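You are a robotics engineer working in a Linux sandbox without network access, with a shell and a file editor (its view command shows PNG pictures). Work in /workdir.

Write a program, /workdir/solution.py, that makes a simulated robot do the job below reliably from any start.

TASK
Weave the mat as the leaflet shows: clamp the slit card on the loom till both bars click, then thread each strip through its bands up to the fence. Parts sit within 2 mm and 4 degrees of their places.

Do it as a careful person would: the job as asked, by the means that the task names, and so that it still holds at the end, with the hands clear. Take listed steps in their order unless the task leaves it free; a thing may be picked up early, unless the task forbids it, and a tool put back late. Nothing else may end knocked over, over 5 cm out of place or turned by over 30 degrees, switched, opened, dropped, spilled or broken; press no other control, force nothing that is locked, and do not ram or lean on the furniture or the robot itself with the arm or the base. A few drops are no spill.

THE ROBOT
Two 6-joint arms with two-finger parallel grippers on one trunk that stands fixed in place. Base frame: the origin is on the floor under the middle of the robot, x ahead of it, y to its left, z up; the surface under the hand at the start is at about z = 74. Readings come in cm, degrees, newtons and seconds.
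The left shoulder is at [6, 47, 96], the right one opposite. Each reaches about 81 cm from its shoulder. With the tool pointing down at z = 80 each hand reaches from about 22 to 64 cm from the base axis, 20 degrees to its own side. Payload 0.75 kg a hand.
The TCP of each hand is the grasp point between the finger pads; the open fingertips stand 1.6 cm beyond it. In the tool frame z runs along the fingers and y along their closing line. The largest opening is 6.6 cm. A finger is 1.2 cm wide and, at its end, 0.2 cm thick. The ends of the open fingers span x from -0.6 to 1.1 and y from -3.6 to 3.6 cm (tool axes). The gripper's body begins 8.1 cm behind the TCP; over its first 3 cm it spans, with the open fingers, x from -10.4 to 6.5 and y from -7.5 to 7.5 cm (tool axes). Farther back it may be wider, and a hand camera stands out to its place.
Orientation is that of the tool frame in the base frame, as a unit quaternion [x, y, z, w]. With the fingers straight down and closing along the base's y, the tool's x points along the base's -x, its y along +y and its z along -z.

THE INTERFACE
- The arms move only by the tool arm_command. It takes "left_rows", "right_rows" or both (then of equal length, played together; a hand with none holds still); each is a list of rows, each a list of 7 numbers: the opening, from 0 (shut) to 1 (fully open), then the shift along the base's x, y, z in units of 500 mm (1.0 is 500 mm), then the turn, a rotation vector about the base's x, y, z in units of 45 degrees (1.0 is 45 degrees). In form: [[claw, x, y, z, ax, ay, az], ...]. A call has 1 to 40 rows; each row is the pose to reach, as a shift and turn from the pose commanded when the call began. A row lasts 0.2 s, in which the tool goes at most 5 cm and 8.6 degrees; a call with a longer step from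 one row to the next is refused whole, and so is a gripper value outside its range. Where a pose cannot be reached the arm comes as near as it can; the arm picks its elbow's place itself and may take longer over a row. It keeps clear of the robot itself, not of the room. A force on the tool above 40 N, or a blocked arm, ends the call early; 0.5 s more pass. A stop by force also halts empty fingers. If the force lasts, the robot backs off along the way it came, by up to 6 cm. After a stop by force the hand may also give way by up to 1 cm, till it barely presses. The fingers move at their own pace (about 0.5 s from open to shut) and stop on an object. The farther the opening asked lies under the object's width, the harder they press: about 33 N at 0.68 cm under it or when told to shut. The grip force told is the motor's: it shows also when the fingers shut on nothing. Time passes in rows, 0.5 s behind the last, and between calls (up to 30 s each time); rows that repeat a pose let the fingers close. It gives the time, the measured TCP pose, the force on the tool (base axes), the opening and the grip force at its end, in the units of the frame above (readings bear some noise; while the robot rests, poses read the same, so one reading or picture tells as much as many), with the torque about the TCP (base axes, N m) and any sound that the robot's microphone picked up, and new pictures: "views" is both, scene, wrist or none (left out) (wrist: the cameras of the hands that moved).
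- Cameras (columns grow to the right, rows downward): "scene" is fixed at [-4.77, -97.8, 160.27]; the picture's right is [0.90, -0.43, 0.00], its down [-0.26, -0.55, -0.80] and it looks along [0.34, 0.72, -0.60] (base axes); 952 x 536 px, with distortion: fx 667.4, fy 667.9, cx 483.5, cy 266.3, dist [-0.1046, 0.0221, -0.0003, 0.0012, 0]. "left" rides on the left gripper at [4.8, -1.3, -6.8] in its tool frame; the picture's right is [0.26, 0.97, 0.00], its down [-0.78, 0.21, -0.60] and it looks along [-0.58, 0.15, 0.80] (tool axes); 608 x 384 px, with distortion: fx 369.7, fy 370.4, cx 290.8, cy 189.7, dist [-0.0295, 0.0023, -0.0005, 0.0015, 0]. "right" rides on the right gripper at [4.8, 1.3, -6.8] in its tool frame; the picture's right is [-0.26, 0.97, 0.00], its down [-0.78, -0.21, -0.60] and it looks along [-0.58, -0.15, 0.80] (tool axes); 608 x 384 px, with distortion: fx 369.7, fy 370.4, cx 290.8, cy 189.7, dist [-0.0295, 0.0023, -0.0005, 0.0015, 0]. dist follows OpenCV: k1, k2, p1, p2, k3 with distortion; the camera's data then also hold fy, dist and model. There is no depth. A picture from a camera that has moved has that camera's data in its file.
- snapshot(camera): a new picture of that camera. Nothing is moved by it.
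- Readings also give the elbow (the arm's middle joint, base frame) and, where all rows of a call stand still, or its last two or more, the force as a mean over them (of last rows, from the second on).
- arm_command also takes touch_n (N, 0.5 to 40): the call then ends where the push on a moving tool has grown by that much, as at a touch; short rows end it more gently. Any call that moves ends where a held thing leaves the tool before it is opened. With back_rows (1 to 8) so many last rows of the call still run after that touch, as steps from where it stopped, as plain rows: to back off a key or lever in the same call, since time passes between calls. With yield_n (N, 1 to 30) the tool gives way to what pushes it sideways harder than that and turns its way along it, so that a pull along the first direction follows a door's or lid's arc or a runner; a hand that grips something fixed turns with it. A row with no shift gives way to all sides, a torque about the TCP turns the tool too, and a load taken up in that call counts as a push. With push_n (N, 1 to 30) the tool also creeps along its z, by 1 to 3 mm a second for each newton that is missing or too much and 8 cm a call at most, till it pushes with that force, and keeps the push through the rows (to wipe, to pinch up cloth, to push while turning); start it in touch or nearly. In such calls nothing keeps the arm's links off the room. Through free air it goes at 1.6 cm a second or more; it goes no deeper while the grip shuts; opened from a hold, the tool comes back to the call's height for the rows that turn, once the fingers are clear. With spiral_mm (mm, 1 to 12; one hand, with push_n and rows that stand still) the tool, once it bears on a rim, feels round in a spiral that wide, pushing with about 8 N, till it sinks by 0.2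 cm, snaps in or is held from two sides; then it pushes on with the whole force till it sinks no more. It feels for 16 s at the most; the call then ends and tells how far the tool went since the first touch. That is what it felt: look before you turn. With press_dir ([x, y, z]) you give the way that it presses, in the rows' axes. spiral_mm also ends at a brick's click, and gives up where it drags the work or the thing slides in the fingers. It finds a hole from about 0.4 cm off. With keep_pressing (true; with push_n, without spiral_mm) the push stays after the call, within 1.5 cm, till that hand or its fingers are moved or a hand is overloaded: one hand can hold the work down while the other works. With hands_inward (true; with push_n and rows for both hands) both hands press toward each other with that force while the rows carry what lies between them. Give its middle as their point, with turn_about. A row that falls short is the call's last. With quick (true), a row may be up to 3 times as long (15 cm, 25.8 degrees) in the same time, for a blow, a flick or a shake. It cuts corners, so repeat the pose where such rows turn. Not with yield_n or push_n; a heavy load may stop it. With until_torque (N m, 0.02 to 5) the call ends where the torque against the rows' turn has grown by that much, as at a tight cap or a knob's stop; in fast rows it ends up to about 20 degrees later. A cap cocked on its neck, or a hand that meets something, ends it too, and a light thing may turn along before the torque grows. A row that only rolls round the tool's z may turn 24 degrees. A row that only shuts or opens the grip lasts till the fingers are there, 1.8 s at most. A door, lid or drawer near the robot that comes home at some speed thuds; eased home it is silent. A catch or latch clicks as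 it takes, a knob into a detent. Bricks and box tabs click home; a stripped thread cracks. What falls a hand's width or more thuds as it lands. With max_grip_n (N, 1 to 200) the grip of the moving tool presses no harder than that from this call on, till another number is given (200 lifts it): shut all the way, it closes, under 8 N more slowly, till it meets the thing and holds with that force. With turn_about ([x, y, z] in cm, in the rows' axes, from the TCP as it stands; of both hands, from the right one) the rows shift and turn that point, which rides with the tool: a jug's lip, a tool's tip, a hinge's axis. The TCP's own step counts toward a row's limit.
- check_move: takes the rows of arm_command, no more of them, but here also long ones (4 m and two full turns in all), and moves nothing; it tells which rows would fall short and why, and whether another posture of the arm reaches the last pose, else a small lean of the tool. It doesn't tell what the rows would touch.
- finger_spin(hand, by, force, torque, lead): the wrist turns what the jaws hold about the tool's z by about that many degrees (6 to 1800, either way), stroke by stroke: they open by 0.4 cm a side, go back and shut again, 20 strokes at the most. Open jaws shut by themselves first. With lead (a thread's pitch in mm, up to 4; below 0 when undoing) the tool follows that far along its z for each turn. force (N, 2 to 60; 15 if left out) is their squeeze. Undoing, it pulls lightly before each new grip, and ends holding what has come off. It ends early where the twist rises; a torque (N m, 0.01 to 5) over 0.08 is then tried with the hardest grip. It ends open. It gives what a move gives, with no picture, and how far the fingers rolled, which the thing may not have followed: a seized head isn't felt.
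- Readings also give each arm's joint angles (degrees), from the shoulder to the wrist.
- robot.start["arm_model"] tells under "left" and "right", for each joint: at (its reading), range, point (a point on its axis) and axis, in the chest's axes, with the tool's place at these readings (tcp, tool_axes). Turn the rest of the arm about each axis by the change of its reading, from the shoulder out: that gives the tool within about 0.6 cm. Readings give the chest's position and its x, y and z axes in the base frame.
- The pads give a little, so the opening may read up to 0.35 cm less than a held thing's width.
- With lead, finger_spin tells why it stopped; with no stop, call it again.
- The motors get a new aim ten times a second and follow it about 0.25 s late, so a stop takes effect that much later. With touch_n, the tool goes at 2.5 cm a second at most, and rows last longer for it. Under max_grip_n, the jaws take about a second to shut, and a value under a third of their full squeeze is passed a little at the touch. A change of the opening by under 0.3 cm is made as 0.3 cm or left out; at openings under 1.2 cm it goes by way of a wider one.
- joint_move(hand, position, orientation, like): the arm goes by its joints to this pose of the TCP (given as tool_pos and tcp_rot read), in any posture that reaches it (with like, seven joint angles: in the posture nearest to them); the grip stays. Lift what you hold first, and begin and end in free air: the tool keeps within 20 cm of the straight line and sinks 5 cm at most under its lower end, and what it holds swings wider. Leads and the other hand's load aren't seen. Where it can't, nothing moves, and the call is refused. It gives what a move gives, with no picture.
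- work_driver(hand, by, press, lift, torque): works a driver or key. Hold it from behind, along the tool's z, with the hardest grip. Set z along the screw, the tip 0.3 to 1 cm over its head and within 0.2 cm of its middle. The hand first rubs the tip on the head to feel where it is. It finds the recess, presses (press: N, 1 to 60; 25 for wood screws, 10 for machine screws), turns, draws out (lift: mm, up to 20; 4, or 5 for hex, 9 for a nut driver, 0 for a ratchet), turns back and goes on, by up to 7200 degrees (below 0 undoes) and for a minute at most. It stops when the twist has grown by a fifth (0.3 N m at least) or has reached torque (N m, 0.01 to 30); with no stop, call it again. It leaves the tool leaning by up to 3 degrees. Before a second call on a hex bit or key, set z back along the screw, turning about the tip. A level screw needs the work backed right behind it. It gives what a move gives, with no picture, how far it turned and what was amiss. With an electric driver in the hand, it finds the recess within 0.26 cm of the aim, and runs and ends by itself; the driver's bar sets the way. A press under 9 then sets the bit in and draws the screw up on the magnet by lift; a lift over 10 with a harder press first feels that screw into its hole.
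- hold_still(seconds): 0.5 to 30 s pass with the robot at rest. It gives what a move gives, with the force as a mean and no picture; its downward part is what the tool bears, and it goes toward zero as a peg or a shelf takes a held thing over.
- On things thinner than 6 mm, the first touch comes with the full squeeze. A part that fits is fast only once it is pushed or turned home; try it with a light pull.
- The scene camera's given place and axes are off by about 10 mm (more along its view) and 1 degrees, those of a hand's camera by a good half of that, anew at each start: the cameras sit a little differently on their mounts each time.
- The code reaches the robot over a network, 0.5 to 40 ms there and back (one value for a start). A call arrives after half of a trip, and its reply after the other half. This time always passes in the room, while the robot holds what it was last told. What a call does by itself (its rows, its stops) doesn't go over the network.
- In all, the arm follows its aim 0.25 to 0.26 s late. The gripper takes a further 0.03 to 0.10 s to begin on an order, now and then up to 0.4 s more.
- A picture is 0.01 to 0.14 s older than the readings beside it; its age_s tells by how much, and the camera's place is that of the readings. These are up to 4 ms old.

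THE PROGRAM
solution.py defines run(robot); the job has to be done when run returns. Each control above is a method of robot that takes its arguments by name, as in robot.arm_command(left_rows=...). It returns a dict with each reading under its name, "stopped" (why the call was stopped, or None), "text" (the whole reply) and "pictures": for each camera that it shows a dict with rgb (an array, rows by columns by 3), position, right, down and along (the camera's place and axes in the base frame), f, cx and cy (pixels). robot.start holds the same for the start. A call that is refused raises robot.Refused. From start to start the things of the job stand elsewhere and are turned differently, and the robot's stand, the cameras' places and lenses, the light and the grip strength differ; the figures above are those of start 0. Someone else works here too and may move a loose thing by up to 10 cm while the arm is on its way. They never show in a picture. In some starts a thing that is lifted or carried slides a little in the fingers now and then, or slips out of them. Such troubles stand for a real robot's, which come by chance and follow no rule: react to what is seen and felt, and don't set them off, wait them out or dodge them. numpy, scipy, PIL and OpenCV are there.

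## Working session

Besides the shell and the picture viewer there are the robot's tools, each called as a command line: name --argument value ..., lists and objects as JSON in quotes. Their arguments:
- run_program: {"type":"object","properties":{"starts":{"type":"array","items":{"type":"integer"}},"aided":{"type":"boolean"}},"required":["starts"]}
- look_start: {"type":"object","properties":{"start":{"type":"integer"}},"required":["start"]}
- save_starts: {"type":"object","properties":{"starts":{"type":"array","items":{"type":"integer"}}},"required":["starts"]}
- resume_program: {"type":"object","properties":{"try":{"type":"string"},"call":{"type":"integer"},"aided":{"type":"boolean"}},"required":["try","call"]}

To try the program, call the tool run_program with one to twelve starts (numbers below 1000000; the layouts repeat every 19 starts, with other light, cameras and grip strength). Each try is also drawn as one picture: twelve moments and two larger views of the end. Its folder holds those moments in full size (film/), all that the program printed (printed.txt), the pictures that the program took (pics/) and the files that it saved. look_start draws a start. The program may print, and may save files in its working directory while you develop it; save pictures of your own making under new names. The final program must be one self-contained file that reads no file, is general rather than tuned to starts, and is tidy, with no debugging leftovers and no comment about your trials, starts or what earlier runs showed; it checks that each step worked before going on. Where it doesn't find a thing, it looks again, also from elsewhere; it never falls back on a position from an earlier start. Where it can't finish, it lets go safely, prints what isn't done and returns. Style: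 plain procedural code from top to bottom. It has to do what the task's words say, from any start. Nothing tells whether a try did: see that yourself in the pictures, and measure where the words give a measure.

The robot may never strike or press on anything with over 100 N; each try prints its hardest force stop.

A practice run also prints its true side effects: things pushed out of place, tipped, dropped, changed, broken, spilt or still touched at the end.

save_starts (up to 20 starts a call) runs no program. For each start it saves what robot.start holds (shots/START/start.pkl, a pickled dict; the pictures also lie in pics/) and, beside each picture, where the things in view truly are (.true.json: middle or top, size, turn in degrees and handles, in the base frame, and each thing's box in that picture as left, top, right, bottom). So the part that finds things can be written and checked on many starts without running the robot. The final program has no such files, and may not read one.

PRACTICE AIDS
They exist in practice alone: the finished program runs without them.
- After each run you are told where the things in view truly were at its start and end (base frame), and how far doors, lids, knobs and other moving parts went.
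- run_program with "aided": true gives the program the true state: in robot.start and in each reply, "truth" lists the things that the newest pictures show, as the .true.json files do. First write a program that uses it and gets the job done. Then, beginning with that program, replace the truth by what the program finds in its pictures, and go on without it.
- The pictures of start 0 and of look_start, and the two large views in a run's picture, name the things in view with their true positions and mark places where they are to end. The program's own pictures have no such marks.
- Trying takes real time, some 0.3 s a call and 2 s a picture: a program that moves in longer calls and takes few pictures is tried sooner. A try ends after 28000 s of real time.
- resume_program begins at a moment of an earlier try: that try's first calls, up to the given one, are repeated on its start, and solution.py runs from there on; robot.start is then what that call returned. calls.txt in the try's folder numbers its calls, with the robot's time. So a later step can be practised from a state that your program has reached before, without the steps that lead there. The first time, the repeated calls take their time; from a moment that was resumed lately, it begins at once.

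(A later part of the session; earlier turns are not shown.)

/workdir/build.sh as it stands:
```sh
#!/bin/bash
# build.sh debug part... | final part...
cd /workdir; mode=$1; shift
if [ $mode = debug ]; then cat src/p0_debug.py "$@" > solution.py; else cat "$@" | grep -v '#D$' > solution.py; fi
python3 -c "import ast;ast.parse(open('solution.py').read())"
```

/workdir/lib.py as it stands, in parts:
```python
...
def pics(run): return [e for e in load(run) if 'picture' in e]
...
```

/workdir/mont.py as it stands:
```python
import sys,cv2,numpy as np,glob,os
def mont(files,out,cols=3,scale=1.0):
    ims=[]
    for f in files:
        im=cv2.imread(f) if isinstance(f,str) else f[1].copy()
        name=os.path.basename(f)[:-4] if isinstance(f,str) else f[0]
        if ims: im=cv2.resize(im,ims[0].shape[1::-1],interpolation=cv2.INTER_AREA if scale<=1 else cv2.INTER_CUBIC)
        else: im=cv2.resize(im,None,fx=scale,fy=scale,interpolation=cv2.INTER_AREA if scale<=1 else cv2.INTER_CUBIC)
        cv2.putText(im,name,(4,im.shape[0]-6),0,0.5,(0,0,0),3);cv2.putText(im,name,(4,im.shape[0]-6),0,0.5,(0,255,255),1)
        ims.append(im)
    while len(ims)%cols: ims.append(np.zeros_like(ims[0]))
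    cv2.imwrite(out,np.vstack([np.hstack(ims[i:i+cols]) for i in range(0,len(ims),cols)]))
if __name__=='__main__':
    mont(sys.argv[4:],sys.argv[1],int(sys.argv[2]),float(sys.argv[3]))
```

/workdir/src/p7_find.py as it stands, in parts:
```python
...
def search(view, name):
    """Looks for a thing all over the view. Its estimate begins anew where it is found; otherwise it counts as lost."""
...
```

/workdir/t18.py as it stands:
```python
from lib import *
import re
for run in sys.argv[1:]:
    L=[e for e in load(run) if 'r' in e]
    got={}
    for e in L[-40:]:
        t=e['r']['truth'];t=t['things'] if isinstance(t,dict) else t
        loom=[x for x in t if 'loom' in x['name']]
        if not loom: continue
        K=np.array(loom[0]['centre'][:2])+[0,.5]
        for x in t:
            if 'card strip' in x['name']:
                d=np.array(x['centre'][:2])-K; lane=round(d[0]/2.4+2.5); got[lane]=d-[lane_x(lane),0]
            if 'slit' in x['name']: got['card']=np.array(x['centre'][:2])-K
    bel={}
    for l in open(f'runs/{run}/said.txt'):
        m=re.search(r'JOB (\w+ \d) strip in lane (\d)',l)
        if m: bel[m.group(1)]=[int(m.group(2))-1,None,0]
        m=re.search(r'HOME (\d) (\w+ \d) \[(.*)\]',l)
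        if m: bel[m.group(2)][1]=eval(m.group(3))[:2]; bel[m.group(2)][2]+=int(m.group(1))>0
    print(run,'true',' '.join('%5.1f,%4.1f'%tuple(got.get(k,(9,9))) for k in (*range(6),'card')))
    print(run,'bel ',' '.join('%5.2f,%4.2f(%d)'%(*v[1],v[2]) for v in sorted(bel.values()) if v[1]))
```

run_program --starts '[40,43,42,47,54,59,62,66,71,77,83,101]' --aided true

```text
start 40: the program ran to its end; ended at 1598 s after 829 calls; force stops 0; side effects: none; picture: runs/017_start40/film.png
truly, at the start (base frame, cm): slit card middle [55.5, 19.6, 75.9], turned -88.0 degrees; red card strip middle [56.4, -22.6, 75.9], turned -88.0 degrees; blue card strip middle [42.0, -22.6, 75.9], turned -90.0 degrees; yellow card strip middle [66.0, -22.6, 75.9], turned -92.0 degrees; red card strip middle [46.8, -22.6, 75.9], turned -88.0 degrees; blue card strip middle [61.2, -22.6, 75.9], turned -90.0 degrees; yellow card strip middle [34.7, -16.6, 75.0], turned 100.0 degrees; clamp bar middle [71.0, 19.6, 75.6], turned -93.0 degrees; clamp bar middle [71.0, -22.4, 75.6], turned -87.0 degrees; weaving loom middle [55.5, -1.9, 76.9], turned -90.0 degrees; weaving board middle [66.5, -1.4, 74.4], turned -90.0 degrees
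truly, at the end (base frame, cm): slit card middle [55.5, -1.3, 78.7], turned -90.0 degrees; red card strip middle [49.3, -1.3, 78.8], turned -90.0 degrees; blue card strip middle [59.0, -1.3, 78.8], turned -90.0 degrees; yellow card strip middle [61.5, -1.3, 78.8], turned -90.0 degrees; red card strip middle [56.6, -1.3, 78.8], turned -90.0 degrees; blue card strip middle [51.9, -1.3, 78.8], turned -90.0 degrees; yellow card strip middle [54.2, -1.3, 78.8], turned -90.0 degrees; clamp bar middle [64.1, -1.4, 78.6], turned -90.0 degrees; clamp bar middle [46.9, -1.4, 78.6], turned -90.0 degrees; yellow painting t-shirt middle [68.2, -42.5, 79.2], its own corners (two of the hem, then the upper outer ends) [[79.2, -40.0, 79.5], [78.9, -47.5, 78.9], [71.0, -49.2, 79.1], [71.2, -36.2, 79.2]], the middle of its top edge [79.3, -42.3, 79.1], 28% lying open; folded yellow t-shirt middle [69.0, -43.4, 77.1], turned -89.0 degrees
Mishap: the left arm was stopped: stopped in row 8 (left hand): the held thing left the tool; the commanded pose is now the measured one
Mishap: the yellow 2 sits askew in the fingers
Mishap: the yellow 2 sits askew in the fingers
The mat is woven.

start 43: the program ran to its end; ended at 1690 s after 864 calls; force stops 0; side effects: none; picture: runs/017_start43/film.png
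truly, at the start (base frame, cm): slit card middle [51.5, 28.6, 75.9], turned 91.0 degrees; red card strip middle [51.4, -12.6, 75.9], turned -88.0 degrees; blue card strip middle [29.0, -20.6, 75.0], turned -87.0 degrees; yellow card strip middle [61.0, -12.6, 75.9], turned -92.0 degrees; red card strip middle [31.5, 2.3, 75.7], turned -105.0 degrees; blue card strip middle [39.2, -17.3, 75.9], turned 92.0 degrees; yellow card strip middle [46.6, -12.6, 75.9], turned -92.0 degrees; clamp bar middle [66.0, 29.6, 75.6], turned -93.0 degrees; clamp bar middle [66.0, -12.4, 75.6], turned -87.0 degrees; weaving loom middle [50.5, 8.1, 76.9], turned -90.0 degrees; weaving board middle [61.5, 8.6, 74.4], turned -90.0 degrees
truly, at the end (base frame, cm): slit card middle [50.5, 8.7, 78.7], turned -90.0 degrees; red card strip middle [44.5, 8.6, 78.8], turned -90.0 degrees; blue card strip middle [54.1, 8.7, 78.8], turned -90.0 degrees; yellow card strip middle [56.5, 8.7, 78.8], turned -90.0 degrees; red card strip middle [51.8, 8.6, 78.8], turned -90.0 degrees; blue card strip middle [47.0, 8.6, 78.8], turned -90.0 degrees; yellow card strip middle [49.4, 8.7, 78.8], turned -90.0 degrees; clamp bar middle [59.1, 8.6, 78.6], turned -90.0 degrees; yellow painting t-shirt middle [63.2, -32.5, 79.2], its own corners (two of the hem, then the upper outer ends) [[74.2, -30.0, 79.5], [73.9, -37.5, 78.9], [66.0, -39.2, 79.1], [66.2, -26.2, 79.2]], the middle of its top edge [74.3, -32.3, 79.1], 28% lying open; white wavy ring middle [59.0, -51.8, 74.5], turned -38.0 degrees; folded yellow t-shirt middle [64.0, -33.4, 77.1], turned -89.0 degrees; folded yellow t-shirt middle [65.0, -33.0, 75.0], turned -91.0 degrees; weaving loom middle [50.5, 8.1, 76.9], turned -90.0 degrees
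Mishap: the yellow 1 does not go through its bands
The mat is woven.

start 42: the program ran to its end; ended at 1350 s after 700 calls; force stops 0; side effects: none; picture: runs/017_start42/film.png
truly, at the start (base frame, cm): slit card middle [50.5, 14.6, 75.9], turned -88.0 degrees; red card strip middle [33.3, -36.0, 76.0], turned -94.0 degrees; blue card strip middle [37.0, -27.6, 75.9], turned -90.0 degrees; yellow card strip middle [61.0, -27.6, 75.9], turned -92.0 degrees; red card strip middle [41.8, -27.6, 75.9], turned -88.0 degrees; blue card strip middle [56.2, -27.6, 75.9], turned -90.0 degrees; yellow card strip middle [28.8, -34.7, 75.0], turned 89.0 degrees; clamp bar middle [66.0, 14.6, 75.6], turned -93.0 degrees; clamp bar middle [66.0, -27.4, 75.6], turned -87.0 degrees; weaving loom middle [50.5, -6.9, 76.9], turned -90.0 degrees; weaving board middle [61.5, -6.4, 74.4], turned -90.0 degrees; yellow painting t-shirt middle [63.2, -47.5, 79.2], its own corners (two of the hem, then the upper outer ends) [[74.2, -45.0, 79.5], [73.9, -52.5, 78.9], [66.0, -54.2, 79.1], [66.2, -41.2, 79.2]], the middle of its top edge [74.3, -47.3, 79.1], 28% lying open; folded yellow t-shirt middle [64.0, -48.4, 77.1], turned -89.0 degrees
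truly, at the end (base frame, cm): slit card middle [50.5, -6.3, 78.7], turned -90.0 degrees; red card strip middle [51.8, -6.3, 78.8], turned -90.0 degrees; blue card strip middle [47.0, -6.3, 78.8], turned -90.0 degrees; yellow card strip middle [56.5, -6.3, 78.8], turned -90.0 degrees; red card strip middle [44.6, -6.3, 78.8], turned -90.0 degrees; blue card strip middle [54.2, -6.3, 78.8], turned -90.0 degrees; yellow card strip middle [49.3, -6.3, 78.8], turned -90.0 degrees; clamp bar middle [41.9, -6.4, 78.6], turned -90.0 degrees; clamp bar middle [59.1, -6.4, 78.6], turned -90.0 degrees; yellow painting t-shirt middle [63.2, -47.5, 79.2], its own corners (two of the hem, then the upper outer ends) [[74.2, -45.0, 79.5], [73.9, -52.5, 78.9], [66.0, -54.2, 79.1], [66.2, -41.2, 79.2]], the middle of its top edge [74.3, -47.3, 79.1], 28% lying open; folded yellow t-shirt middle [64.0, -48.4, 77.1], turned -89.0 degrees; folded yellow t-shirt middle [65.0, -48.0, 75.0], turned -91.0 degrees; weaving loom middle [50.5, -6.9, 76.9], turned -90.0 degrees
Mishap: the bar 2 is not in the fingers
The mat is woven.

start 47: the program ran to its end; ended at 1246 s after 627 calls; force stops 0; side effects: none; picture: runs/017_start47/film.png
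truly, at the start (base frame, cm): slit card middle [50.5, 24.6, 75.9], turned -88.0 degrees; red card strip middle [31.1, -13.8, 75.5], turned 97.0 degrees; blue card strip middle [37.0, -17.6, 75.9], turned -90.0 degrees; yellow card strip middle [61.0, -17.6, 75.9], turned -92.0 degrees; red card strip middle [39.9, -24.4, 75.9], turned -90.0 degrees; blue card strip middle [56.2, -17.6, 75.9], turned -90.0 degrees; yellow card strip middle [46.6, -17.6, 75.9], turned -92.0 degrees; clamp bar middle [66.0, 24.6, 75.6], turned -93.0 degrees; clamp bar middle [66.0, -17.4, 75.6], turned -87.0 degrees; weaving loom middle [50.5, 3.1, 76.9], turned -90.0 degrees; yellow painting t-shirt middle [63.2, -37.5, 79.2], its own corners (two of the hem, then the upper outer ends) [[74.2, -35.0, 79.5], [73.9, -42.5, 78.9], [66.0, -44.2, 79.1], [66.3, -31.2, 79.2]], the middle of its top edge [74.3, -37.3, 79.1], 28% lying open; folded yellow t-shirt middle [64.0, -38.4, 77.1], turned -89.0 degrees; folded yellow t-shirt middle [65.0, -38.0, 75.0], turned -91.0 degrees
truly, at the end (base frame, cm): slit card middle [50.5, 3.7, 78.7], turned -90.0 degrees; red card strip middle [51.7, 3.7, 78.8], turned -90.0 degrees; blue card strip middle [54.1, 3.7, 78.8], turned -90.0 degrees; yellow card strip middle [56.5, 3.7, 78.8], turned -90.0 degrees; red card strip middle [44.5, 3.7, 78.8], turned -90.0 degrees; blue card strip middle [46.9, 3.7, 78.8], turned -90.0 degrees; yellow card strip middle [49.3, 3.7, 78.8], turned -90.0 degrees; clamp bar middle [59.1, 3.6, 78.6], turned -90.0 degrees; yellow painting t-shirt middle [63.2, -37.5, 79.2], its own corners (two of the hem, then the upper outer ends) [[74.2, -35.0, 79.5], [73.9, -42.5, 78.9], [66.0, -44.2, 79.1], [66.3, -31.2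, 79.2]], the middle of its top edge [74.3, -37.3, 79.1], 28% lying open; folded yellow t-shirt middle [64.0, -38.4, 77.1], turned -89.0 degrees; folded yellow t-shirt middle [65.0, -38.0, 75.0], turned -91.0 degrees; white wavy ring middle [59.0, -56.7, 74.5], turned -38.0 degrees
The mat is woven.

start 54: the program ran to its end; ended at 1298 s after 638 calls; force stops 0; side effects: none; picture: runs/017_start54/film.png
truly, at the start (base frame, cm): slit card middle [50.5, 24.6, 75.9], turned -88.0 degrees; red card strip middle [51.4, -17.6, 75.9], turned -88.0 degrees; blue card strip middle [30.4, -24.5, 75.0], turned 105.0 degrees; yellow card strip middle [61.0, -17.6, 75.9], turned -92.0 degrees; red card strip middle [41.8, -17.6, 75.9], turned -88.0 degrees; blue card strip middle [56.2, -17.6, 75.9], turned -90.0 degrees; yellow card strip middle [46.6, -17.6, 75.9], turned -92.0 degrees; clamp bar middle [66.0, 24.6, 75.6], turned -93.0 degrees; clamp bar middle [66.0, -17.4, 75.6], turned -87.0 degrees; weaving loom middle [50.5, 3.1, 76.9], turned -90.0 degrees; weaving board middle [61.5, 3.6, 74.4], turned -90.0 degrees
truly, at the end (base frame, cm): slit card middle [50.5, 3.7, 78.7], turned -90.0 degrees; red card strip middle [51.6, 3.7, 78.8], turned -90.0 degrees; blue card strip middle [54.0, 3.7, 78.8], turned -90.0 degrees; yellow card strip middle [56.4, 3.7, 78.8], turned -90.0 degrees; red card strip middle [44.4, 3.7, 78.8], turned -90.0 degrees; blue card strip middle [46.9, 3.7, 78.8], turned -90.0 degrees; yellow card strip middle [49.3, 3.7, 78.8], turned -90.0 degrees; clamp bar middle [59.1, 3.6, 78.6], turned -90.0 degrees; clamp bar middle [41.9, 3.6, 78.6], turned -90.0 degrees; yellow painting t-shirt middle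 [63.2, -37.5, 79.2], its own corners (two of the hem, then the upper outer ends) [[74.2, -35.0, 79.5], [73.9, -42.5, 78.9], [66.0, -44.2, 79.1], [66.2, -31.2, 79.2]], the middle of its top edge [74.3, -37.3, 79.1], 28% lying open; folded yellow t-shirt middle [64.0, -38.4, 77.1], turned -89.0 degrees; folded yellow t-shirt middle [65.0, -38.0, 75.0], turned -91.0 degrees; white wavy ring middle [59.0, -56.8, 74.5], turned -38.0 degrees
Mishap: the yellow 1 has been moved
The mat is woven.

start 59: the program ran to its end; ended at 1378 s after 680 calls; force stops 0; side effects: none; picture: runs/017_start59/film.png
truly, at the start (base frame, cm): slit card middle [55.5, 19.6, 75.9], turned -88.0 degrees; red card strip middle [56.4, -22.6, 75.9], turned -88.0 degrees; blue card strip middle [42.0, -22.6, 75.9], turned -90.0 degrees; yellow card strip middle [66.0, -22.6, 75.9], turned -92.0 degrees; red card strip middle [46.8, -22.6, 75.9], turned -88.0 degrees; blue card strip middle [61.2, -22.6, 75.9], turned -90.0 degrees; yellow card strip middle [34.7, -16.7, 75.0], turned 100.0 degrees; clamp bar middle [71.0, 19.6, 75.6], turned -93.0 degrees; clamp bar middle [71.0, -22.4, 75.6], turned -87.0 degrees; weaving loom middle [55.5, -1.9, 76.9], turned -90.0 degrees; weaving board middle [66.5, -1.4, 74.4], turned -90.0 degrees; yellow painting t-shirt middle [68.2, -42.5, 79.2], its own corners (two of the hem, then the upper outer ends) [[79.2, -40.0, 79.5], [78.9, -47.5, 78.9], [71.0, -49.2, 79.1], [71.2, -36.2, 79.2]], the middle of its top edge [79.3, -42.3, 79.1], 28% lying open; folded yellow t-shirt middle [69.0, -43.4, 77.1], turned -89.0 degrees
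truly, at the end (base frame, cm): slit card middle [55.5, -1.3, 78.7], turned -90.0 degrees; red card strip middle [56.8, -1.4, 78.8], turned -90.0 degrees; blue card strip middle [52.0, -1.4, 78.8], turned -90.0 degrees; yellow card strip middle [54.3, -1.3, 78.8], turned -90.0 degrees; red card strip middle [49.6, -1.4, 78.8], turned -90.0 degrees; blue card strip middle [59.1, -1.3, 78.8], turned -90.0 degrees; yellow card strip middle [61.5, -1.4, 78.8], turned -90.0 degrees; clamp bar middle [64.1, -1.4, 78.6], turned -90.0 degrees; clamp bar middle [46.9, -1.4, 78.6], turned -90.0 degrees; yellow painting t-shirt middle [68.2, -42.5, 79.2], its own corners (two of the hem, then the upper outer ends) [[79.2, -40.0, 79.5], [78.9, -47.5, 78.9], [71.0, -49.2, 79.1], [71.2, -36.2, 79.2]], the middle of its top edge [79.3, -42.3, 79.1], 28% lying open
Mishap: no grip takes the bar 1 to its place
The mat is woven.

start 62: the program ran to its end; ended at 1484 s after 713 calls; force stops 0; side effects: none; picture: runs/017_start62/film.png
truly, at the start (base frame, cm): slit card middle [51.5, 28.6, 75.9], turned 91.0 degrees; red card strip middle [51.4, -12.6, 75.9], turned -88.0 degrees; blue card strip middle [29.0, -20.6, 75.0], turned -87.0 degrees; yellow card strip middle [61.0, -12.6, 75.9], turned -92.0 degrees; red card strip middle [31.5, 2.3, 75.7], turned -105.0 degrees; blue card strip middle [39.2, -17.3, 75.9], turned 92.0 degrees; yellow card strip middle [46.6, -12.6, 75.9], turned -92.0 degrees; clamp bar middle [66.0, 29.6, 75.6], turned -93.0 degrees; clamp bar middle [66.0, -12.4, 75.6], turned -87.0 degrees; weaving loom middle [50.5, 8.1, 76.9], turned -90.0 degrees; weaving board middle [61.5, 8.6, 74.4], turned -90.0 degrees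; orange wavy ring middle [59.0, -64.3, 74.5], turned -97.0 degrees
truly, at the end (base frame, cm): slit card middle [50.5, 8.6, 78.7], turned -90.0 degrees; red card strip middle [44.6, 8.6, 78.8], turned -90.0 degrees; blue card strip middle [54.2, 8.6, 78.8], turned -90.0 degrees; yellow card strip middle [56.5, 8.7, 78.8], turned -90.0 degrees; red card strip middle [51.8, 8.6, 78.8], turned -89.0 degrees; blue card strip middle [47.0, 8.6, 78.8], turned -89.0 degrees; yellow card strip middle [49.4, 8.7, 78.8], turned -90.0 degrees; clamp bar middle [59.1, 8.6, 78.6], turned -90.0 degrees; clamp bar middle [41.9, 8.6, 78.6], turned -90.0 degrees; yellow painting t-shirt middle [63.2, -32.5, 79.2], its own corners (two of the hem, then the upper outer ends) [[74.2, -30.0, 79.5], [73.9, -37.5, 78.9], [66.0, -39.2, 79.1], [66.2, -26.2, 79.2]], the middle of its top edge [74.3, -32.3, 79.1], 28% lying open; white wavy ring middle [59.0, -51.8, 74.5], turned -38.0 degrees; folded yellow t-shirt middle [64.0, -33.4, 77.1], turned -89.0 degrees; folded yellow t-shirt middle [65.0, -33.0, 75.0], turned -91.0 degrees; weaving loom middle [50.5, 8.1, 76.9], turned -90.0 degrees
The mat is woven.

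start 66: the program ran to its end; ended at 1248 s after 612 calls; force stops 0; side effects: none; picture: runs/017_start66/film.png
truly, at the start (base frame, cm): slit card middle [50.5, 24.6, 75.9], turned -88.0 degrees; red card strip middle [31.1, -13.8, 75.5], turned 97.0 degrees; blue card strip middle [37.0, -17.6, 75.9], turned -90.0 degrees; yellow card strip middle [61.0, -17.6, 75.9], turned -92.0 degrees; red card strip middle [39.9, -24.4, 75.9], turned -90.0 degrees; blue card strip middle [56.2, -17.6, 75.9], turned -90.0 degrees; yellow card strip middle [46.6, -17.6, 75.9], turned -92.0 degrees; clamp bar middle [66.0, 24.6, 75.6], turned -93.0 degrees; clamp bar middle [66.0, -17.4, 75.6], turned -87.0 degrees; weaving loom middle [50.5, 3.1, 76.9], turned -90.0 degrees; weaving board middle [61.5, 3.6, 74.4], turned -90.0 degrees; yellow painting t-shirt middle [63.2, -37.5, 79.2], its own corners (two of the hem, then the upper outer ends) [[74.2, -35.0, 79.5], [73.9, -42.5, 78.9], [66.0, -44.2, 79.1], [66.2, -31.2, 79.2]], the middle of its top edge [74.3, -37.3, 79.1], 28% lying open
truly, at the end (base frame, cm): slit card middle [50.5, 3.7, 78.7], turned -90.0 degrees; red card strip middle [51.7, 3.7, 78.8], turned -90.0 degrees; blue card strip middle [54.2, 3.7, 78.8], turned -90.0 degrees; yellow card strip middle [56.6, 3.7, 78.8], turned -90.0 degrees; red card strip middle [44.5, 3.7, 78.8], turned -90.0 degrees; blue card strip middle [46.9, 3.7, 78.8], turned -90.0 degrees; yellow card strip middle [49.3, 3.7, 78.8], turned -90.0 degrees; clamp bar middle [59.1, 3.6, 78.6], turned -90.0 degrees; clamp bar middle [41.9, 3.6, 78.6], turned -90.0 degrees; yellow painting t-shirt middle [63.2, -37.5, 79.2], its own corners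 (two of the hem, then the upper outer ends) [[74.2, -35.0, 79.5], [73.9, -42.5, 78.9], [66.0, -44.2, 79.1], [66.2, -31.2, 79.2]], the middle of its top edge [74.3, -37.3, 79.1], 28% lying open; folded yellow t-shirt middle [64.0, -38.4, 77.1], turned -89.0 degrees; folded yellow t-shirt middle [65.0, -38.0, 75.0], turned -91.0 degrees; white wavy ring middle [59.0, -56.8, 74.5], turned -38.0 degrees
The mat is woven.

start 71: the program ran to its end; ended at 1273 s after 657 calls; force stops 0; side effects: none; picture: runs/017_start71/film.png
truly, at the start (base frame, cm): slit card middle [45.5, 19.6, 75.9], turned -88.0 degrees; red card strip middle [46.4, -22.6, 75.9], turned -88.0 degrees; blue card strip middle [27.1, -8.6, 75.9], turned -62.0 degrees; yellow card strip middle [56.0, -22.6, 75.9], turned -92.0 degrees; red card strip middle [35.3, -34.4, 75.6], turned 93.0 degrees; blue card strip middle [51.2, -22.6, 75.9], turned -90.0 degrees; yellow card strip middle [41.6, -22.6, 75.9], turned -92.0 degrees; clamp bar middle [61.0, 19.6, 75.6], turned -93.0 degrees; clamp bar middle [61.0, -22.4, 75.6], turned -87.0 degrees; weaving loom middle [45.5, -1.9, 76.9], turned -90.0 degrees; yellow painting t-shirt middle [58.2, -42.5, 79.2], its own corners (two of the hem, then the upper outer ends) [[69.2, -40.0, 79.5], [68.9, -47.5, 78.9], [61.0, -49.2, 79.1], [61.2, -36.2, 79.2]], the middle of its top edge [69.3, -42.3, 79.1], 28% lying open; weaving board middle [56.5, -1.4, 74.4], turned -90.0 degrees; folded yellow t-shirt middle [59.0, -43.4, 77.1], turned -89.0 degrees
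truly, at the end (base frame, cm): slit card middle [45.5, -1.3, 78.7], turned -90.0 degrees; red card strip middle [39.4, -1.3, 78.8], turned -90.0 degrees; blue card strip middle [49.1, -1.3, 78.8], turned -90.0 degrees; yellow card strip middle [51.4, -1.3, 78.8], turned -90.0 degrees; red card strip middle [46.7, -1.3, 78.8], turned -90.0 degrees; blue card strip middle [41.9, -1.3, 78.8], turned -90.0 degrees; yellow card strip middle [44.3, -1.3, 78.8], turned -90.0 degrees; clamp bar middle [36.9, -1.4, 78.6], turned -90.0 degrees; clamp bar middle [54.1, -1.4, 78.6], turned -90.0 degrees; yellow painting t-shirt middle [58.2, -42.5, 79.2], its own corners (two of the hem, then the upper outer ends) [[69.2, -40.0, 79.5], [68.9, -47.5, 78.9], [61.0, -49.2, 79.1], [61.2, -36.2, 79.2]], the middle of its top edge [69.3, -42.3, 79.1], 28% lying open; folded yellow t-shirt middle [59.0, -43.4, 77.1], turned -89.0 degrees; folded yellow t-shirt middle [60.0, -43.0, 75.0], turned -91.0 degrees; white wavy ring middle [54.0, -61.8, 74.5], turned -38.0 degrees
The mat is woven.

start 77: the program ran to its end; ended at 1268 s after 655 calls; force stops 0; side effects: none; picture: runs/017_start77/film.png
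truly, at the start (base frame, cm): slit card middle [45.5, 19.6, 75.9], turned -88.0 degrees; red card strip middle [46.4, -22.6, 75.9], turned -88.0 degrees; blue card strip middle [29.0, -10.7, 75.9], turned 91.0 degrees; yellow card strip middle [56.0, -22.6, 75.9], turned -92.0 degrees; red card strip middle [36.8, -22.6, 75.9], turned -88.0 degrees; blue card strip middle [51.2, -22.6, 75.9], turned -90.0 degrees; yellow card strip middle [41.6, -22.6, 75.9], turned -92.0 degrees; clamp bar middle [61.0, 19.6, 75.6], turned -93.0 degrees; clamp bar middle [61.0, -22.4, 75.6], turned -87.0 degrees; weaving loom middle [45.5, -1.9, 76.9], turned -90.0 degrees; weaving board middle [56.5, -1.4, 74.4], turned -90.0 degrees; yellow painting t-shirt middle [58.2, -42.5, 79.2], its own corners (two of the hem, then the upper outer ends) [[69.2, -40.0, 79.5], [68.9, -47.5, 78.9], [61.0, -49.2, 79.1], [61.2, -36.2, 79.2]], the middle of its top edge [69.3, -42.3, 79.1], 28% lying open; folded yellow t-shirt middle [59.0, -43.4, 77.1], turned -89.0 degrees; folded yellow t-shirt middle [60.0, -43.0, 75.0], turned -91.0 degrees; mat leaflet middle [74.9, -1.4, 88.2], turned -90.0 degrees
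truly, at the end (base frame, cm): slit card middle [45.5, -1.3, 78.7], turned -90.0 degrees; red card strip middle [39.5, -1.4, 78.8], turned -90.0 degrees; blue card strip middle [49.1, -1.3, 78.8], turned -90.0 degrees; yellow card strip middle [51.5, -1.3, 78.8], turned -90.0 degrees; red card strip middle [46.8, -1.4, 78.8], turned -90.0 degrees; blue card strip middle [42.0, -1.4, 78.8], turned -90.0 degrees; yellow card strip middle [44.3, -1.3, 78.8], turned -90.0 degrees; clamp bar middle [54.1, -1.4, 78.6], turned -90.0 degrees; clamp bar middle [36.9, -1.4, 78.6], turned -90.0 degrees; yellow painting t-shirt middle [58.2, -42.5, 79.2], its own corners (two of the hem, then the upper outer ends) [[69.2, -40.0, 79.5], [68.9, -47.5, 78.9], [61.0, -49.2, 79.1], [61.2, -36.2, 79.2]], the middle of its top edge [69.3, -42.3, 79.1], 28% lying open; folded yellow t-shirt middle [59.0, -43.4, 77.1], turned -89.0 degrees; folded yellow t-shirt middle [60.0, -43.0, 75.0], turned -91.0 degrees; white wavy ring middle [54.0, -61.8, 74.5], turned -38.0 degrees
The mat is woven.

start 83: the program ran to its end; ended at 1352 s after 663 calls; force stops 0; side effects: none; picture: runs/017_start83/film.png
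truly, at the start (base frame, cm): slit card middle [45.5, 24.6, 75.9], turned -88.0 degrees; red card strip middle [46.4, -17.6, 75.9], turned -88.0 degrees; blue card strip middle [32.0, -17.6, 75.9], turned -90.0 degrees; yellow card strip middle [56.0, -17.6, 75.9], turned -92.0 degrees; red card strip middle [36.8, -17.6, 75.9], turned -88.0 degrees; blue card strip middle [28.3, -11.6, 75.9], turned -87.0 degrees; yellow card strip middle [41.6, -17.6, 75.9], turned -92.0 degrees; clamp bar middle [61.0, 24.6, 75.6], turned -93.0 degrees; clamp bar middle [61.0, -17.4, 75.6], turned -87.0 degrees; weaving loom middle [45.5, 3.1, 76.9], turned -90.0 degrees; weaving board middle [56.5, 3.6, 74.4], turned -90.0 degrees; yellow painting t-shirt middle [58.2, -37.5, 79.2], its own corners (two of the hem, then the upper outer ends) [[69.2, -35.0, 79.5], [68.9, -42.5, 78.9], [61.0, -44.2, 79.1], [61.2, -31.2, 79.2]], the middle of its top edge [69.3, -37.3, 79.1], 28% lying open
truly, at the end (base frame, cm): slit card middle [45.5, 3.6, 78.7], turned -90.0 degrees; red card strip middle [46.6, 3.6, 78.8], turned -90.0 degrees; blue card strip middle [41.8, 3.6, 78.8], turned -90.0 degrees; yellow card strip middle [51.5, 3.7, 78.8], turned -90.0 degrees; red card strip middle [39.4, 3.7, 78.8], turned -90.0 degrees; blue card strip middle [49.1, 3.6, 78.8], turned -90.0 degrees; yellow card strip middle [44.3, 3.6, 78.8], turned -90.0 degrees; clamp bar middle [54.1, 3.6, 78.6], turned -90.0 degrees; clamp bar middle [36.9, 3.6, 78.6], turned -90.0 degrees; yellow painting t-shirt middle [58.2, -37.5, 79.2], its own corners (two of the hem, then the upper outer ends) [[69.2, -35.0, 79.5], [68.9, -42.5, 78.9], [61.0, -44.2, 79.1], [61.2, -31.2, 79.2]], the middle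 of its top edge [69.3, -37.3, 79.1], 28% lying open; folded yellow t-shirt middle [59.0, -38.4, 77.1], turned -89.0 degrees; folded yellow t-shirt middle [60.0, -38.0, 75.0], turned -91.0 degrees; white wavy ring middle [54.0, -56.8, 74.5], turned -38.0 degrees; weaving loom middle [45.5, 3.1, 76.9], turned -90.0 degrees
Mishap: the right arm was stopped: stopped in row 8 (right hand): the held thing left the tool; the commanded pose is now the measured one
The mat is woven.

start 101: the program ran to its end; ended at 1416 s after 671 calls; force stops 0; side effects: none; picture: runs/017_start101/film.png
truly, at the start (base frame, cm): slit card middle [45.5, 14.6, 75.9], turned -88.0 degrees; red card strip middle [46.4, -27.6, 75.9], turned -88.0 degrees; blue card strip middle [25.3, -27.3, 75.0], turned -99.0 degrees; yellow card strip middle [56.0, -27.6, 75.9], turned -92.0 degrees; red card strip middle [32.8, -37.2, 75.8], turned -84.0 degrees; blue card strip middle [51.2, -27.6, 75.9], turned -90.0 degrees; yellow card strip middle [41.6, -27.6, 75.9], turned -92.0 degrees; clamp bar middle [61.0, 14.6, 75.6], turned -93.0 degrees; clamp bar middle [61.0, -27.4, 75.6], turned -87.0 degrees; weaving loom middle [45.5, -6.9, 76.9], turned -90.0 degrees; weaving board middle [56.5, -6.4, 74.4], turned -90.0 degrees; yellow painting t-shirt middle [58.2, -47.5, 79.2], its own corners (two of the hem, then the upper outer ends) [[69.2, -45.0, 79.5], [68.9, -52.5, 78.9], [61.0, -54.2, 79.1], [61.2, -41.2, 79.2]], the middle of its top edge [69.3, -47.3, 79.1], 28% lying open; folded yellow t-shirt middle [59.0, -48.4, 77.1], turned -89.0 degrees
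truly, at the end (base frame, cm): slit card middle [45.4, -6.3, 78.7], turned -90.0 degrees; red card strip middle [39.4, -6.3, 78.8], turned -89.0 degrees; blue card strip middle [49.0, -6.3, 78.8], turned -90.0 degrees; yellow card strip middle [51.4, -6.3, 78.8], turned -90.0 degrees; red card strip middle [46.7, -6.3, 78.8], turned -89.0 degrees; blue card strip middle [41.9, -6.3, 78.8], turned -90.0 degrees; yellow card strip middle [44.3, -6.3, 78.8], turned -90.0 degrees; clamp bar middle [54.1, -6.4, 78.6], turned -90.0 degrees; clamp bar middle [36.9, -6.4, 78.6], turned -90.0 degrees; yellow painting t-shirt middle [58.2, -47.5, 79.2], its own corners (two of the hem, then the upper outer ends) [[69.2, -45.0, 79.5], [68.9, -52.5, 78.9], [61.0, -54.2, 79.1], [61.2, -41.2, 79.2]], the middle of its top edge [69.3, -47.3, 79.1], 28% lying open; folded yellow t-shirt middle [59.0, -48.4, 77.1], turned -89.0 degrees; folded yellow t-shirt middle [60.0, -48.0, 75.0], turned -91.0 degrees; weaving loom middle [45.5, -6.9, 76.9], turned -90.0 degrees; white wavy ring middle [54.0, -66.8, 74.5], turned -38.0 degrees
Mishap: the blue 1 has been moved
The mat is woven.
```

```bash
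cd /workdir && export OPENBLAS_NUM_THREADS=1 && ./build.sh final src/p[1-9]*.py; R=$(cd runs; ls -d 017_*); python3 t18.py $R; grep "HOME\|push\|JOB\|TROUBLE\|centre" runs/017_start40/said.txt | cut -c1-130 | awk '/centre/{c=$0;next} {if(c)print c; c=""; print}'
```

```text
017_start101 true  -0.1, 0.1  -0.0, 0.1  -0.0, 0.1   0.0, 0.1  -0.1, 0.1  -0.1, 0.1  -0.1, 0.1
017_start101 bel  -0.11,-0.02(1)  0.03,-0.02(1) -0.04,-0.01(1) -0.01,-0.03(1) -0.05,-0.03(1) -0.08,-0.03(1)
017_start40 true  -0.2, 0.1  -0.0, 0.1  -0.1, 0.1  -0.1, 0.1  -0.1, 0.1   0.0, 0.1   0.0, 0.1
017_start40 bel  -0.13,-0.03(2) -0.02,-0.05(1) -0.07,-0.04(1) -0.09,-0.04(1) -0.08,-0.02(1)  0.03,-0.03(1)
017_start42 true   0.1, 0.1   0.1, 0.1  -0.0, 0.1   0.1, 0.1   0.1, 0.1   0.0, 0.1   0.0, 0.1
017_start42 bel   0.07,-0.06(1)  0.08,-0.02(1)  0.06,-0.01(1)  0.06,-0.04(1)  0.08,-0.03(1)  0.06,-0.03(1)
017_start43 true   0.0, 0.0   0.1, 0.0   0.1, 0.1   0.1, 0.0   0.0, 0.1   0.0, 0.1   0.0, 0.1
017_start43 bel   0.08,-0.06(1)  0.07,-0.09(1)  0.06,-0.03(1)  0.07,-0.08(1)  0.05,-0.02(2)  0.03,-0.03(1)
017_start47 true   0.0, 0.1  -0.0, 0.1  -0.0, 0.1   0.0, 0.1   0.0, 0.1   0.0, 0.1   0.0, 0.1
017_start47 bel   0.03,-0.02(1)  0.00,-0.02(1)  0.04,-0.04(1) -0.00,-0.01(1) -0.01,-0.04(1)  0.04,-0.03(1)
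017_start54 true  -0.1, 0.1  -0.0, 0.1  -0.0, 0.1  -0.1, 0.1  -0.1, 0.1  -0.1, 0.1   0.0, 0.1
017_start54 bel  -0.09,-0.04(1) -0.01,-0.04(1) -0.04,-0.03(1) -0.07,-0.03(1) -0.09,-0.03(1) -0.11,-0.03(1)
017_start59 true   0.1, 0.0   0.1, 0.0  -0.0, 0.1   0.1, 0.0   0.0, 0.1   0.0, 0.0   0.0, 0.1
017_start59 bel   0.04,-0.08(1)  0.04,-0.09(1) -0.04,-0.01(1)  0.04,-0.05(1) -0.03,-0.03(1) -0.02,0.01(1)
017_start62 true   0.1, 0.0   0.1, 0.0   0.1, 0.1   0.1, 0.0   0.1, 0.0   0.0, 0.1   0.0, 0.0
017_start62 bel   0.08,-0.07(1)  0.07,-0.07(1)  0.08,-0.03(2)  0.06,-0.08(1)  0.09,-0.07(1)  0.05,-0.04(1)
017_start66 true   0.0, 0.1  -0.0, 0.1  -0.0, 0.1   0.0, 0.1   0.1, 0.1   0.1, 0.1   0.0, 0.1
017_start66 bel   0.03,-0.01(1)  0.00,-0.01(1) -0.01,-0.03(1) -0.01,-0.01(1)  0.06,-0.03(1)  0.09,-0.03(1)
017_start71 true  -0.1, 0.1  -0.0, 0.1  -0.0, 0.1   0.0, 0.1   0.0, 0.1  -0.1, 0.1   0.0, 0.1
017_start71 bel  -0.11,-0.02(2)  0.00,-0.04(1)  0.03,-0.04(1)  0.01,-0.03(1) -0.00,-0.05(1) -0.08,-0.04(1)
017_start77 true   0.0, 0.0   0.1, 0.0  -0.0, 0.1   0.1, 0.0   0.0, 0.1   0.0, 0.1   0.0, 0.1
017_start77 bel   0.05,-0.09(1)  0.08,-0.07(1)  0.04,-0.04(1)  0.07,-0.05(1)  0.01,-0.01(1)  0.05,-0.04(1)
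017_start83 true  -0.1, 0.1  -0.1, 0.0  -0.0, 0.0  -0.1, 0.0   0.0, 0.0   0.0, 0.1   0.0, 0.0
017_start83 bel  -0.08,-0.05(1) -0.02,-0.08(1)  0.02,-0.06(1) -0.03,-0.07(1) -0.01,-0.08(1)  0.01,-0.05(1)
 204.5 #37 JOB card on its pegs
 293.3 #80 JOB bar 2 on the far pegs
 329.5 #96 TROUBLE the left arm was stopped: stopped in row 8 (left hand): the held thing left the tool; the commanded pose is now
 458.3 #172 JOB bar 1 on the near pegs
 554.8 #230 JOB red 1 strip in lane 1
 623.1 #275 centre [-0.04, -0.25, -0.04, -0.02, -0.05, 0.01]
 639.0 #281 HOME 0 red 1 [-0.05, -0.29, -0.0, 0.03, -0.01, 0.1]
 639.0 #281 push 0.0 30.0
 657.0 #290 pushed [0.04, -0.15, -0.01] [-8.3, -8.7, 1.1]
 672.1 #297 HOME 1 red 1 [-0.04, -0.04, -0.03, 0.16, 0.73, -0.02]
 672.1 #297 JOB red 2 strip in lane 4
 742.2 #348 centre [-0.04, -0.28, 0.07, 0.35, -0.3, -0.16]
 754.3 #354 HOME 0 red 2 [-0.05, -0.38, 0.0, 0.01, -0.19, -0.1]
 754.3 #354 push 0.0 35.0
 770.5 #361 pushed [-0.08, -0.12, -0.12] [-6.9, -6.2, 2.0]
 785.9 #368 HOME 1 red 2 [-0.0, -0.01, -0.02, 0.02, -0.08, 0.03]
 785.9 #368 JOB blue 1 strip in lane 2
 854.6 #415 centre [0.02, -0.14, 0.04, 0.01, -0.32, 0.22]
 874.4 #423 HOME 0 blue 1 [0.03, -0.18, -0.03, 0.13, 0.49, 0.2]
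 874.4 #423 push 0.0 30.0
 887.6 #432 pushed [0.16, -0.17, 0.06] [-9.7, -7.2, 2.2]
 903.5 #440 HOME 1 blue 1 [-0.02, -0.04, -0.03, 0.05, -0.16, 0.07]
 903.5 #440 JOB blue 2 strip in lane 5
 990.8 #494 centre [-0.04, -2.21, 0.08, 0.08, -0.1, 0.08]
1004.7 #500 HOME 0 blue 2 [-0.06, -2.21, -0.01, -0.03, -0.27, -0.16]
1004.7 #500 push -10.0 35.0
1018.6 #508 pushed [0.03, -0.13, -0.18] [-9.9, -7.9, 2.0]
1031.8 #515 HOME 1 blue 2 [0.03, -0.02, -0.05, 0.18, -0.32, -0.03]
1031.8 #515 JOB yellow 1 strip in lane 3
1127.3 #569 centre [-0.14, -0.96, 0.02, 0.06, 0.09, 0.04]
1140.9 #576 HOME 0 yellow 1 [-0.13, -0.82, 0.01, -0.0, -0.19, 0.16]
1140.9 #576 push 0.0 30.0
1159.7 #586 pushed [0.29, -0.12, -0.11] [-4.9, -5.2, 1.2]
1175.5 #593 HOME 1 yellow 1 [-0.09, 0.01, -0.05, 0.16, -0.06, -0.04]
1175.5 #593 JOB yellow 2 strip in lane 6
1208.2 #611 TROUBLE the yellow 2 sits askew in the fingers
1257.3 #638 TROUBLE the yellow 2 sits askew in the fingers
1441.5 #764 centre [0.03, -2.85, 0.04, 0.05, -0.2, -0.09]
1463.4 #771 HOME 0 yellow 2 [-0.02, -2.85, -0.0, 0.03, -0.11, 0.07]
1463.4 #771 push -20.0 40.0
1477.3 #779 pushed [-0.01, -0.06, -0.08] [-4.9, -4.2, 1.3]
1492.5 #786 HOME 1 yellow 2 [0.02, -0.01, -0.04, 0.13, -0.18, -0.01]
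1501.0 #790 HOME 0 red 1 [-0.13, -0.04, -0.02, 0.07, 0.14, 0.29]
1501.0 #790 push 0.0 30.0
1511.2 #797 pushed [0.31, -0.1, -0.05] [-5.9, -6.4, 1.3]
1526.7 #804 HOME 1 red 1 [-0.13, -0.03, -0.02, 0.03, 0.28, 0.16]
1543.6 #809 HOME 0 red 2 [-0.09, -0.04, -0.02, 0.02, -0.13, 0.24]
1553.0 #813 HOME 0 blue 1 [-0.02, -0.05, -0.02, 0.04, -0.11, 0.21]
1562.5 #817 HOME 0 blue 2 [-0.08, -0.02, -0.04, 0.06, -0.21, 0.15]
1571.2 #821 HOME 0 yellow 1 [-0.07, -0.04, -0.0, 0.02, 0.06, 0.07]
1582.6 #825 HOME 0 yellow 2 [0.03, -0.03, -0.01, -0.0, -0.11, 0.02]
```

```bash
cd /workdir && export OPENBLAS_NUM_THREADS=1 && cat > t32.py <<'E'
import sys,re
from lib import *
# strip offsets in x against the card's, from the first 'home' to the final check
A=[];D=[]
for run in sys.argv[1:]:
    P=pics(run); rec={}
    for l in open(f'runs/{run}/said.txt'):
        m=re.search(r'#(\d+) HOME (\d) (\w+ \d) (\[.*\])',l)
        if m:
            nx=[e for e in P if e['n']>int(m.group(1))] or P[-1:]
            rec.setdefault(m.group(3),[]).append((int(m.group(2)),eval(m.group(4)),nx[0]['state']['POSE']['card'][0,3]))
    s=''
    for n,r in rec.items():
        k=max(i for i,x in enumerate(r) if x[0]==0)
        if k: A.append((r[k][1][0]-r[k-1][1][0],r[k][2]-r[k-1][2],r[k-1][2],r[k][2],r[k][1][0],r[k-1][1][0])); s+=' %5.2f/%5.2f'%(A[-1][0],A[-1][1])
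        for a,b in zip(r,r[1:]):
            if b[0]: D.append((a[1][0],b[1][0]-a[1][0],a[1][1],b[1][5]-a[1][5]))
    print(run,s)
A=np.array(A); D=np.array(D)
print('slope',np.polyfit(A[:,1],A[:,0],1),'corr',np.corrcoef(A[:,0],A[:,1])[0,1],'sd',A.std(0),'mean',A.mean(0))
print('final now',np.percentile(abs(A[:,4]),[50,90,99,100]))
for k in (.3,.5,.7,1): print(k,np.percentile(abs(A[:,4]+k*A[:,2]),[50,90,99,100]))
print('drags',D[abs(D[:,0])>.1].round(2).tolist()); m=abs(D[:,0])<=.1; print('plain pushes',D[m,1].mean(),D[m,1].std(),D[m,0].mean(),D[m,0].std())
E
python3 t32.py $(cd runs; ls -d 016_* 017_*)
```

```text
016_start12  -0.05/-0.02  0.06/-0.03  0.10/ 0.00 -0.01/-0.01 -0.02/-0.07  0.00/-0.01
016_start16   0.03/ 0.03  0.05/-0.01  0.11/ 0.06  0.09/ 0.06  0.01/-0.03 -0.01/-0.01
016_start18  -0.16/-0.06  0.02/ 0.04  0.06/ 0.04  0.05/ 0.02  0.03/ 0.04  0.03/ 0.02
016_start19  -0.05/ 0.02  0.02/ 0.01  0.00/ 0.02  0.07/ 0.07  0.00/-0.03  0.04/ 0.01
016_start21   0.01/-0.08  0.10/ 0.02  0.09/-0.01  0.07/ 0.02  0.01/-0.05  0.00/-0.00
016_start22   0.03/-0.01  0.10/-0.01 -0.03/-0.03  0.02/-0.01  0.01/-0.01 -0.02/-0.00
016_start23   0.10/ 0.01  0.02/-0.01  0.04/ 0.02  0.02/-0.07 -0.05/-0.07 -0.01/-0.01
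016_start24   0.12/ 0.03  0.02/ 0.00  0.01/-0.03 -0.01/-0.04  0.05/-0.01  0.00/ 0.01
016_start29  -0.10/-0.03 -0.07/-0.06 -0.02/-0.00  0.01/ 0.01  0.01/ 0.02  0.03/ 0.03
016_start34  -0.09/-0.07  0.00/-0.03  0.04/-0.01  0.01/-0.06  0.00/-0.03 -0.01/ 0.01
016_start36  -0.06/-0.01 -0.01/-0.03  0.03/ 0.00 -0.06/-0.06  0.01/-0.05  0.00/-0.00
016_start9  -0.11/-0.01  0.02/ 0.04  0.02/ 0.06 -0.04/-0.00  0.03/ 0.04  0.01/ 0.02
017_start101  -0.02/ 0.01 -0.02/-0.03 -0.05/-0.10 -0.03/-0.04 -0.03/-0.07 -0.01/-0.01
017_start40  -0.09/-0.03 -0.09/-0.04  0.00/-0.06 -0.11/-0.05  0.02/-0.02  0.01/ 0.00
017_start42   0.00/ 0.02  0.08/ 0.02  0.01/-0.01  0.07/ 0.09  0.03/ 0.01  0.01/-0.00
017_start43   0.12/ 0.01  0.10/ 0.04  0.07/-0.06  0.09/ 0.05  0.03/-0.01  0.01/ 0.01
017_start47   0.02/ 0.07  0.02/ 0.02  0.03/ 0.03  0.02/ 0.02  0.02/-0.01  0.02/ 0.00
017_start54  -0.01/-0.04  0.00/-0.04 -0.01/-0.01 -0.02/-0.01 -0.06/-0.05 -0.01/ 0.01
017_start59  -0.02/ 0.01 -0.09/-0.05  0.01/-0.00  0.00/ 0.00  0.02/ 0.03  0.00/ 0.00
017_start62   0.02/ 0.01  0.01/ 0.02  0.05/-0.02  0.12/ 0.08  0.11/ 0.09  0.04/ 0.02
017_start66   0.04/ 0.02 -0.01/-0.03  0.00/-0.06 -0.06/-0.08  0.00/ 0.01  0.00/ 0.01
017_start71  -0.04/-0.05  0.01/-0.06  0.09/ 0.02  0.02/-0.07 -0.05/-0.08 -0.02/-0.01
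017_start77   0.08/ 0.07  0.05/-0.01  0.06/ 0.05  0.04/ 0.01 -0.01/-0.03  0.02/ 0.00
017_start83  -0.08/-0.01  0.00/ 0.01  0.02/ 0.06  0.02/ 0.02 -0.01/ 0.02  0.00/-0.01
slope [0.78 0.01] corr 0.5834025481319929 sd [0.05 0.04 0.03 0.03 0.06 0.05] mean [ 0.01 -0.   -0.   -0.01  0.01 -0.  ]
final now [0.04 0.09 0.14 0.15]
0.3 [0.04 0.09 0.14 0.15]
0.5 [0.04 0.1  0.14 0.14]
0.7 [0.04 0.11 0.14 0.16]
1 [0.05 0.11 0.15 0.18]
drags [[-0.13, 0.07, -0.14, -0.07], [-0.14, 0.12, -0.04, 0.88], [0.55, -0.62, -0.29, -1.61], [-0.11, 0.05, -0.76, 0.14], [0.11, -0.01, -0.22, -0.05], [-0.13, 0.06, -0.04, 0.44], [-0.13, 0.0, -0.04, -0.13], [-0.13, 0.04, -0.82, -0.2], [-0.11, 0.03, -0.27, -0.02], [-0.11, 0.04, -0.41, 0.14], [0.12, -0.04, -0.07, -0.14], [-0.11, 0.02, -0.37, 0.0], [-0.13, 0.02, -0.02, 0.2], [-0.15, 0.07, -0.05, 0.38]]
plain pushes 0.01888888888888889 0.06362699947135961 -0.012962962962962964 0.04342851212389073
```

```bash
cd /workdir && export OPENBLAS_NUM_THREADS=1; cat mkres.py; ls src; tail -12 runs/017_start40/calls.txt | cut -c1-100; python3 fits.py 017_start40 | tail -3 | cut -c1-100
```

```text
# mkres.py RUN picidx  -> src/xr.py with resume(robot) restoring the filter state of that picture; resume_program call = n-1
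import sys,pickle,base64,zlib
from lib import *
e=pics(sys.argv[1])[int(sys.argv[2])]
print('call',e['n']-1,e['camera'],{k:v for k,v in e['state']['PARENT'].items() if v in HANDS})
open('src/xr.py','w').write('''
def resume(robot):
    import base64, zlib
    s = pickle.loads(zlib.decompress(base64.b64decode(%r)))
    for k in('POSE','PARENT','SLOT','JOINTS','GAP','AIM','CLAW','BIAS','BAND'): globals()[k].update(s[k])
    COV[:]=s['COV']
    for n in s['MODEL']: MODEL[n]=build(finger_faces(GAP[n]),.1) if n in HANDS else build(board_faces(),5) if n=='board' else shape_of(n)
    ROBOT['robot']=robot
    take_readings(robot.hold_still(seconds=.5))
    for h in HANDS: take_view(h)
    for n in ['card']+PARTS[::-1]:
        TAKEN_FROM[n]=where('board')@shift(-12,-21)
        if PARENT[n]=='loom':
            x=POSE[n][0,3]
            PLACED[n]=np.eye(4) if n=='card' else shift(np.sign(x)*PEG_X,0,STOCK) if kind(n)=='bar' else shift(lane_x(round(x/2.4+2.5)),FENCE_Y-STRIP_HALF,PLATE_HEIGHT)
def true_of(word):
    t=DEBUG['reply'].get('truth',[]); t=t['things'] if isinstance(t,dict) else t
    return [(x['centre'],x.get('yaw'),x.get('tilt')) for x in t if word in x['name']]
'''%base64.b64encode(zlib.compress(pickle.dumps(e['state']))).decode())
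p0_debug.py
p1_frames.py
p2_shapes.py
p3_edges.py
p4_state.py
p5_arms.py
p6_plan.py
p7_find.py
p8_handle.py
p9_task.py
x4.py
x5.py
x6.py
x7.py
x8.py
x9.py
x_common.py
x_common2.py
xr.py
818 1566.5 s snapshot
819 1571.2 s arm_command
820 1571.2 s snapshot
821 1576.6 s arm_command
822 1576.6 s snapshot
823 1582.6 s arm_command
824 1582.6 s snapshot
825 1591.6 s arm_command
826 1595.9 s arm_command
827 1597.0 s arm_command
828 1597.7 s joint_move
829 1598.5 s joint_move
157 #821 left camera loom:0.92/1114 card:0.97/2654 bar2:1.00/80 bar1:0.94/301 yellow2:1.00/162 red1:
158 #823 left camera loom:0.88/535 card:0.98/3088 bar2:0.82/282 bar1:1.00/80 red1:0.93/336 red2:0.93
159 #825 left camera loom:0.90/1276 card:0.95/2576 bar2:1.00/323 bar1:1.00/48! red1:1.00/305 red2:0.
```

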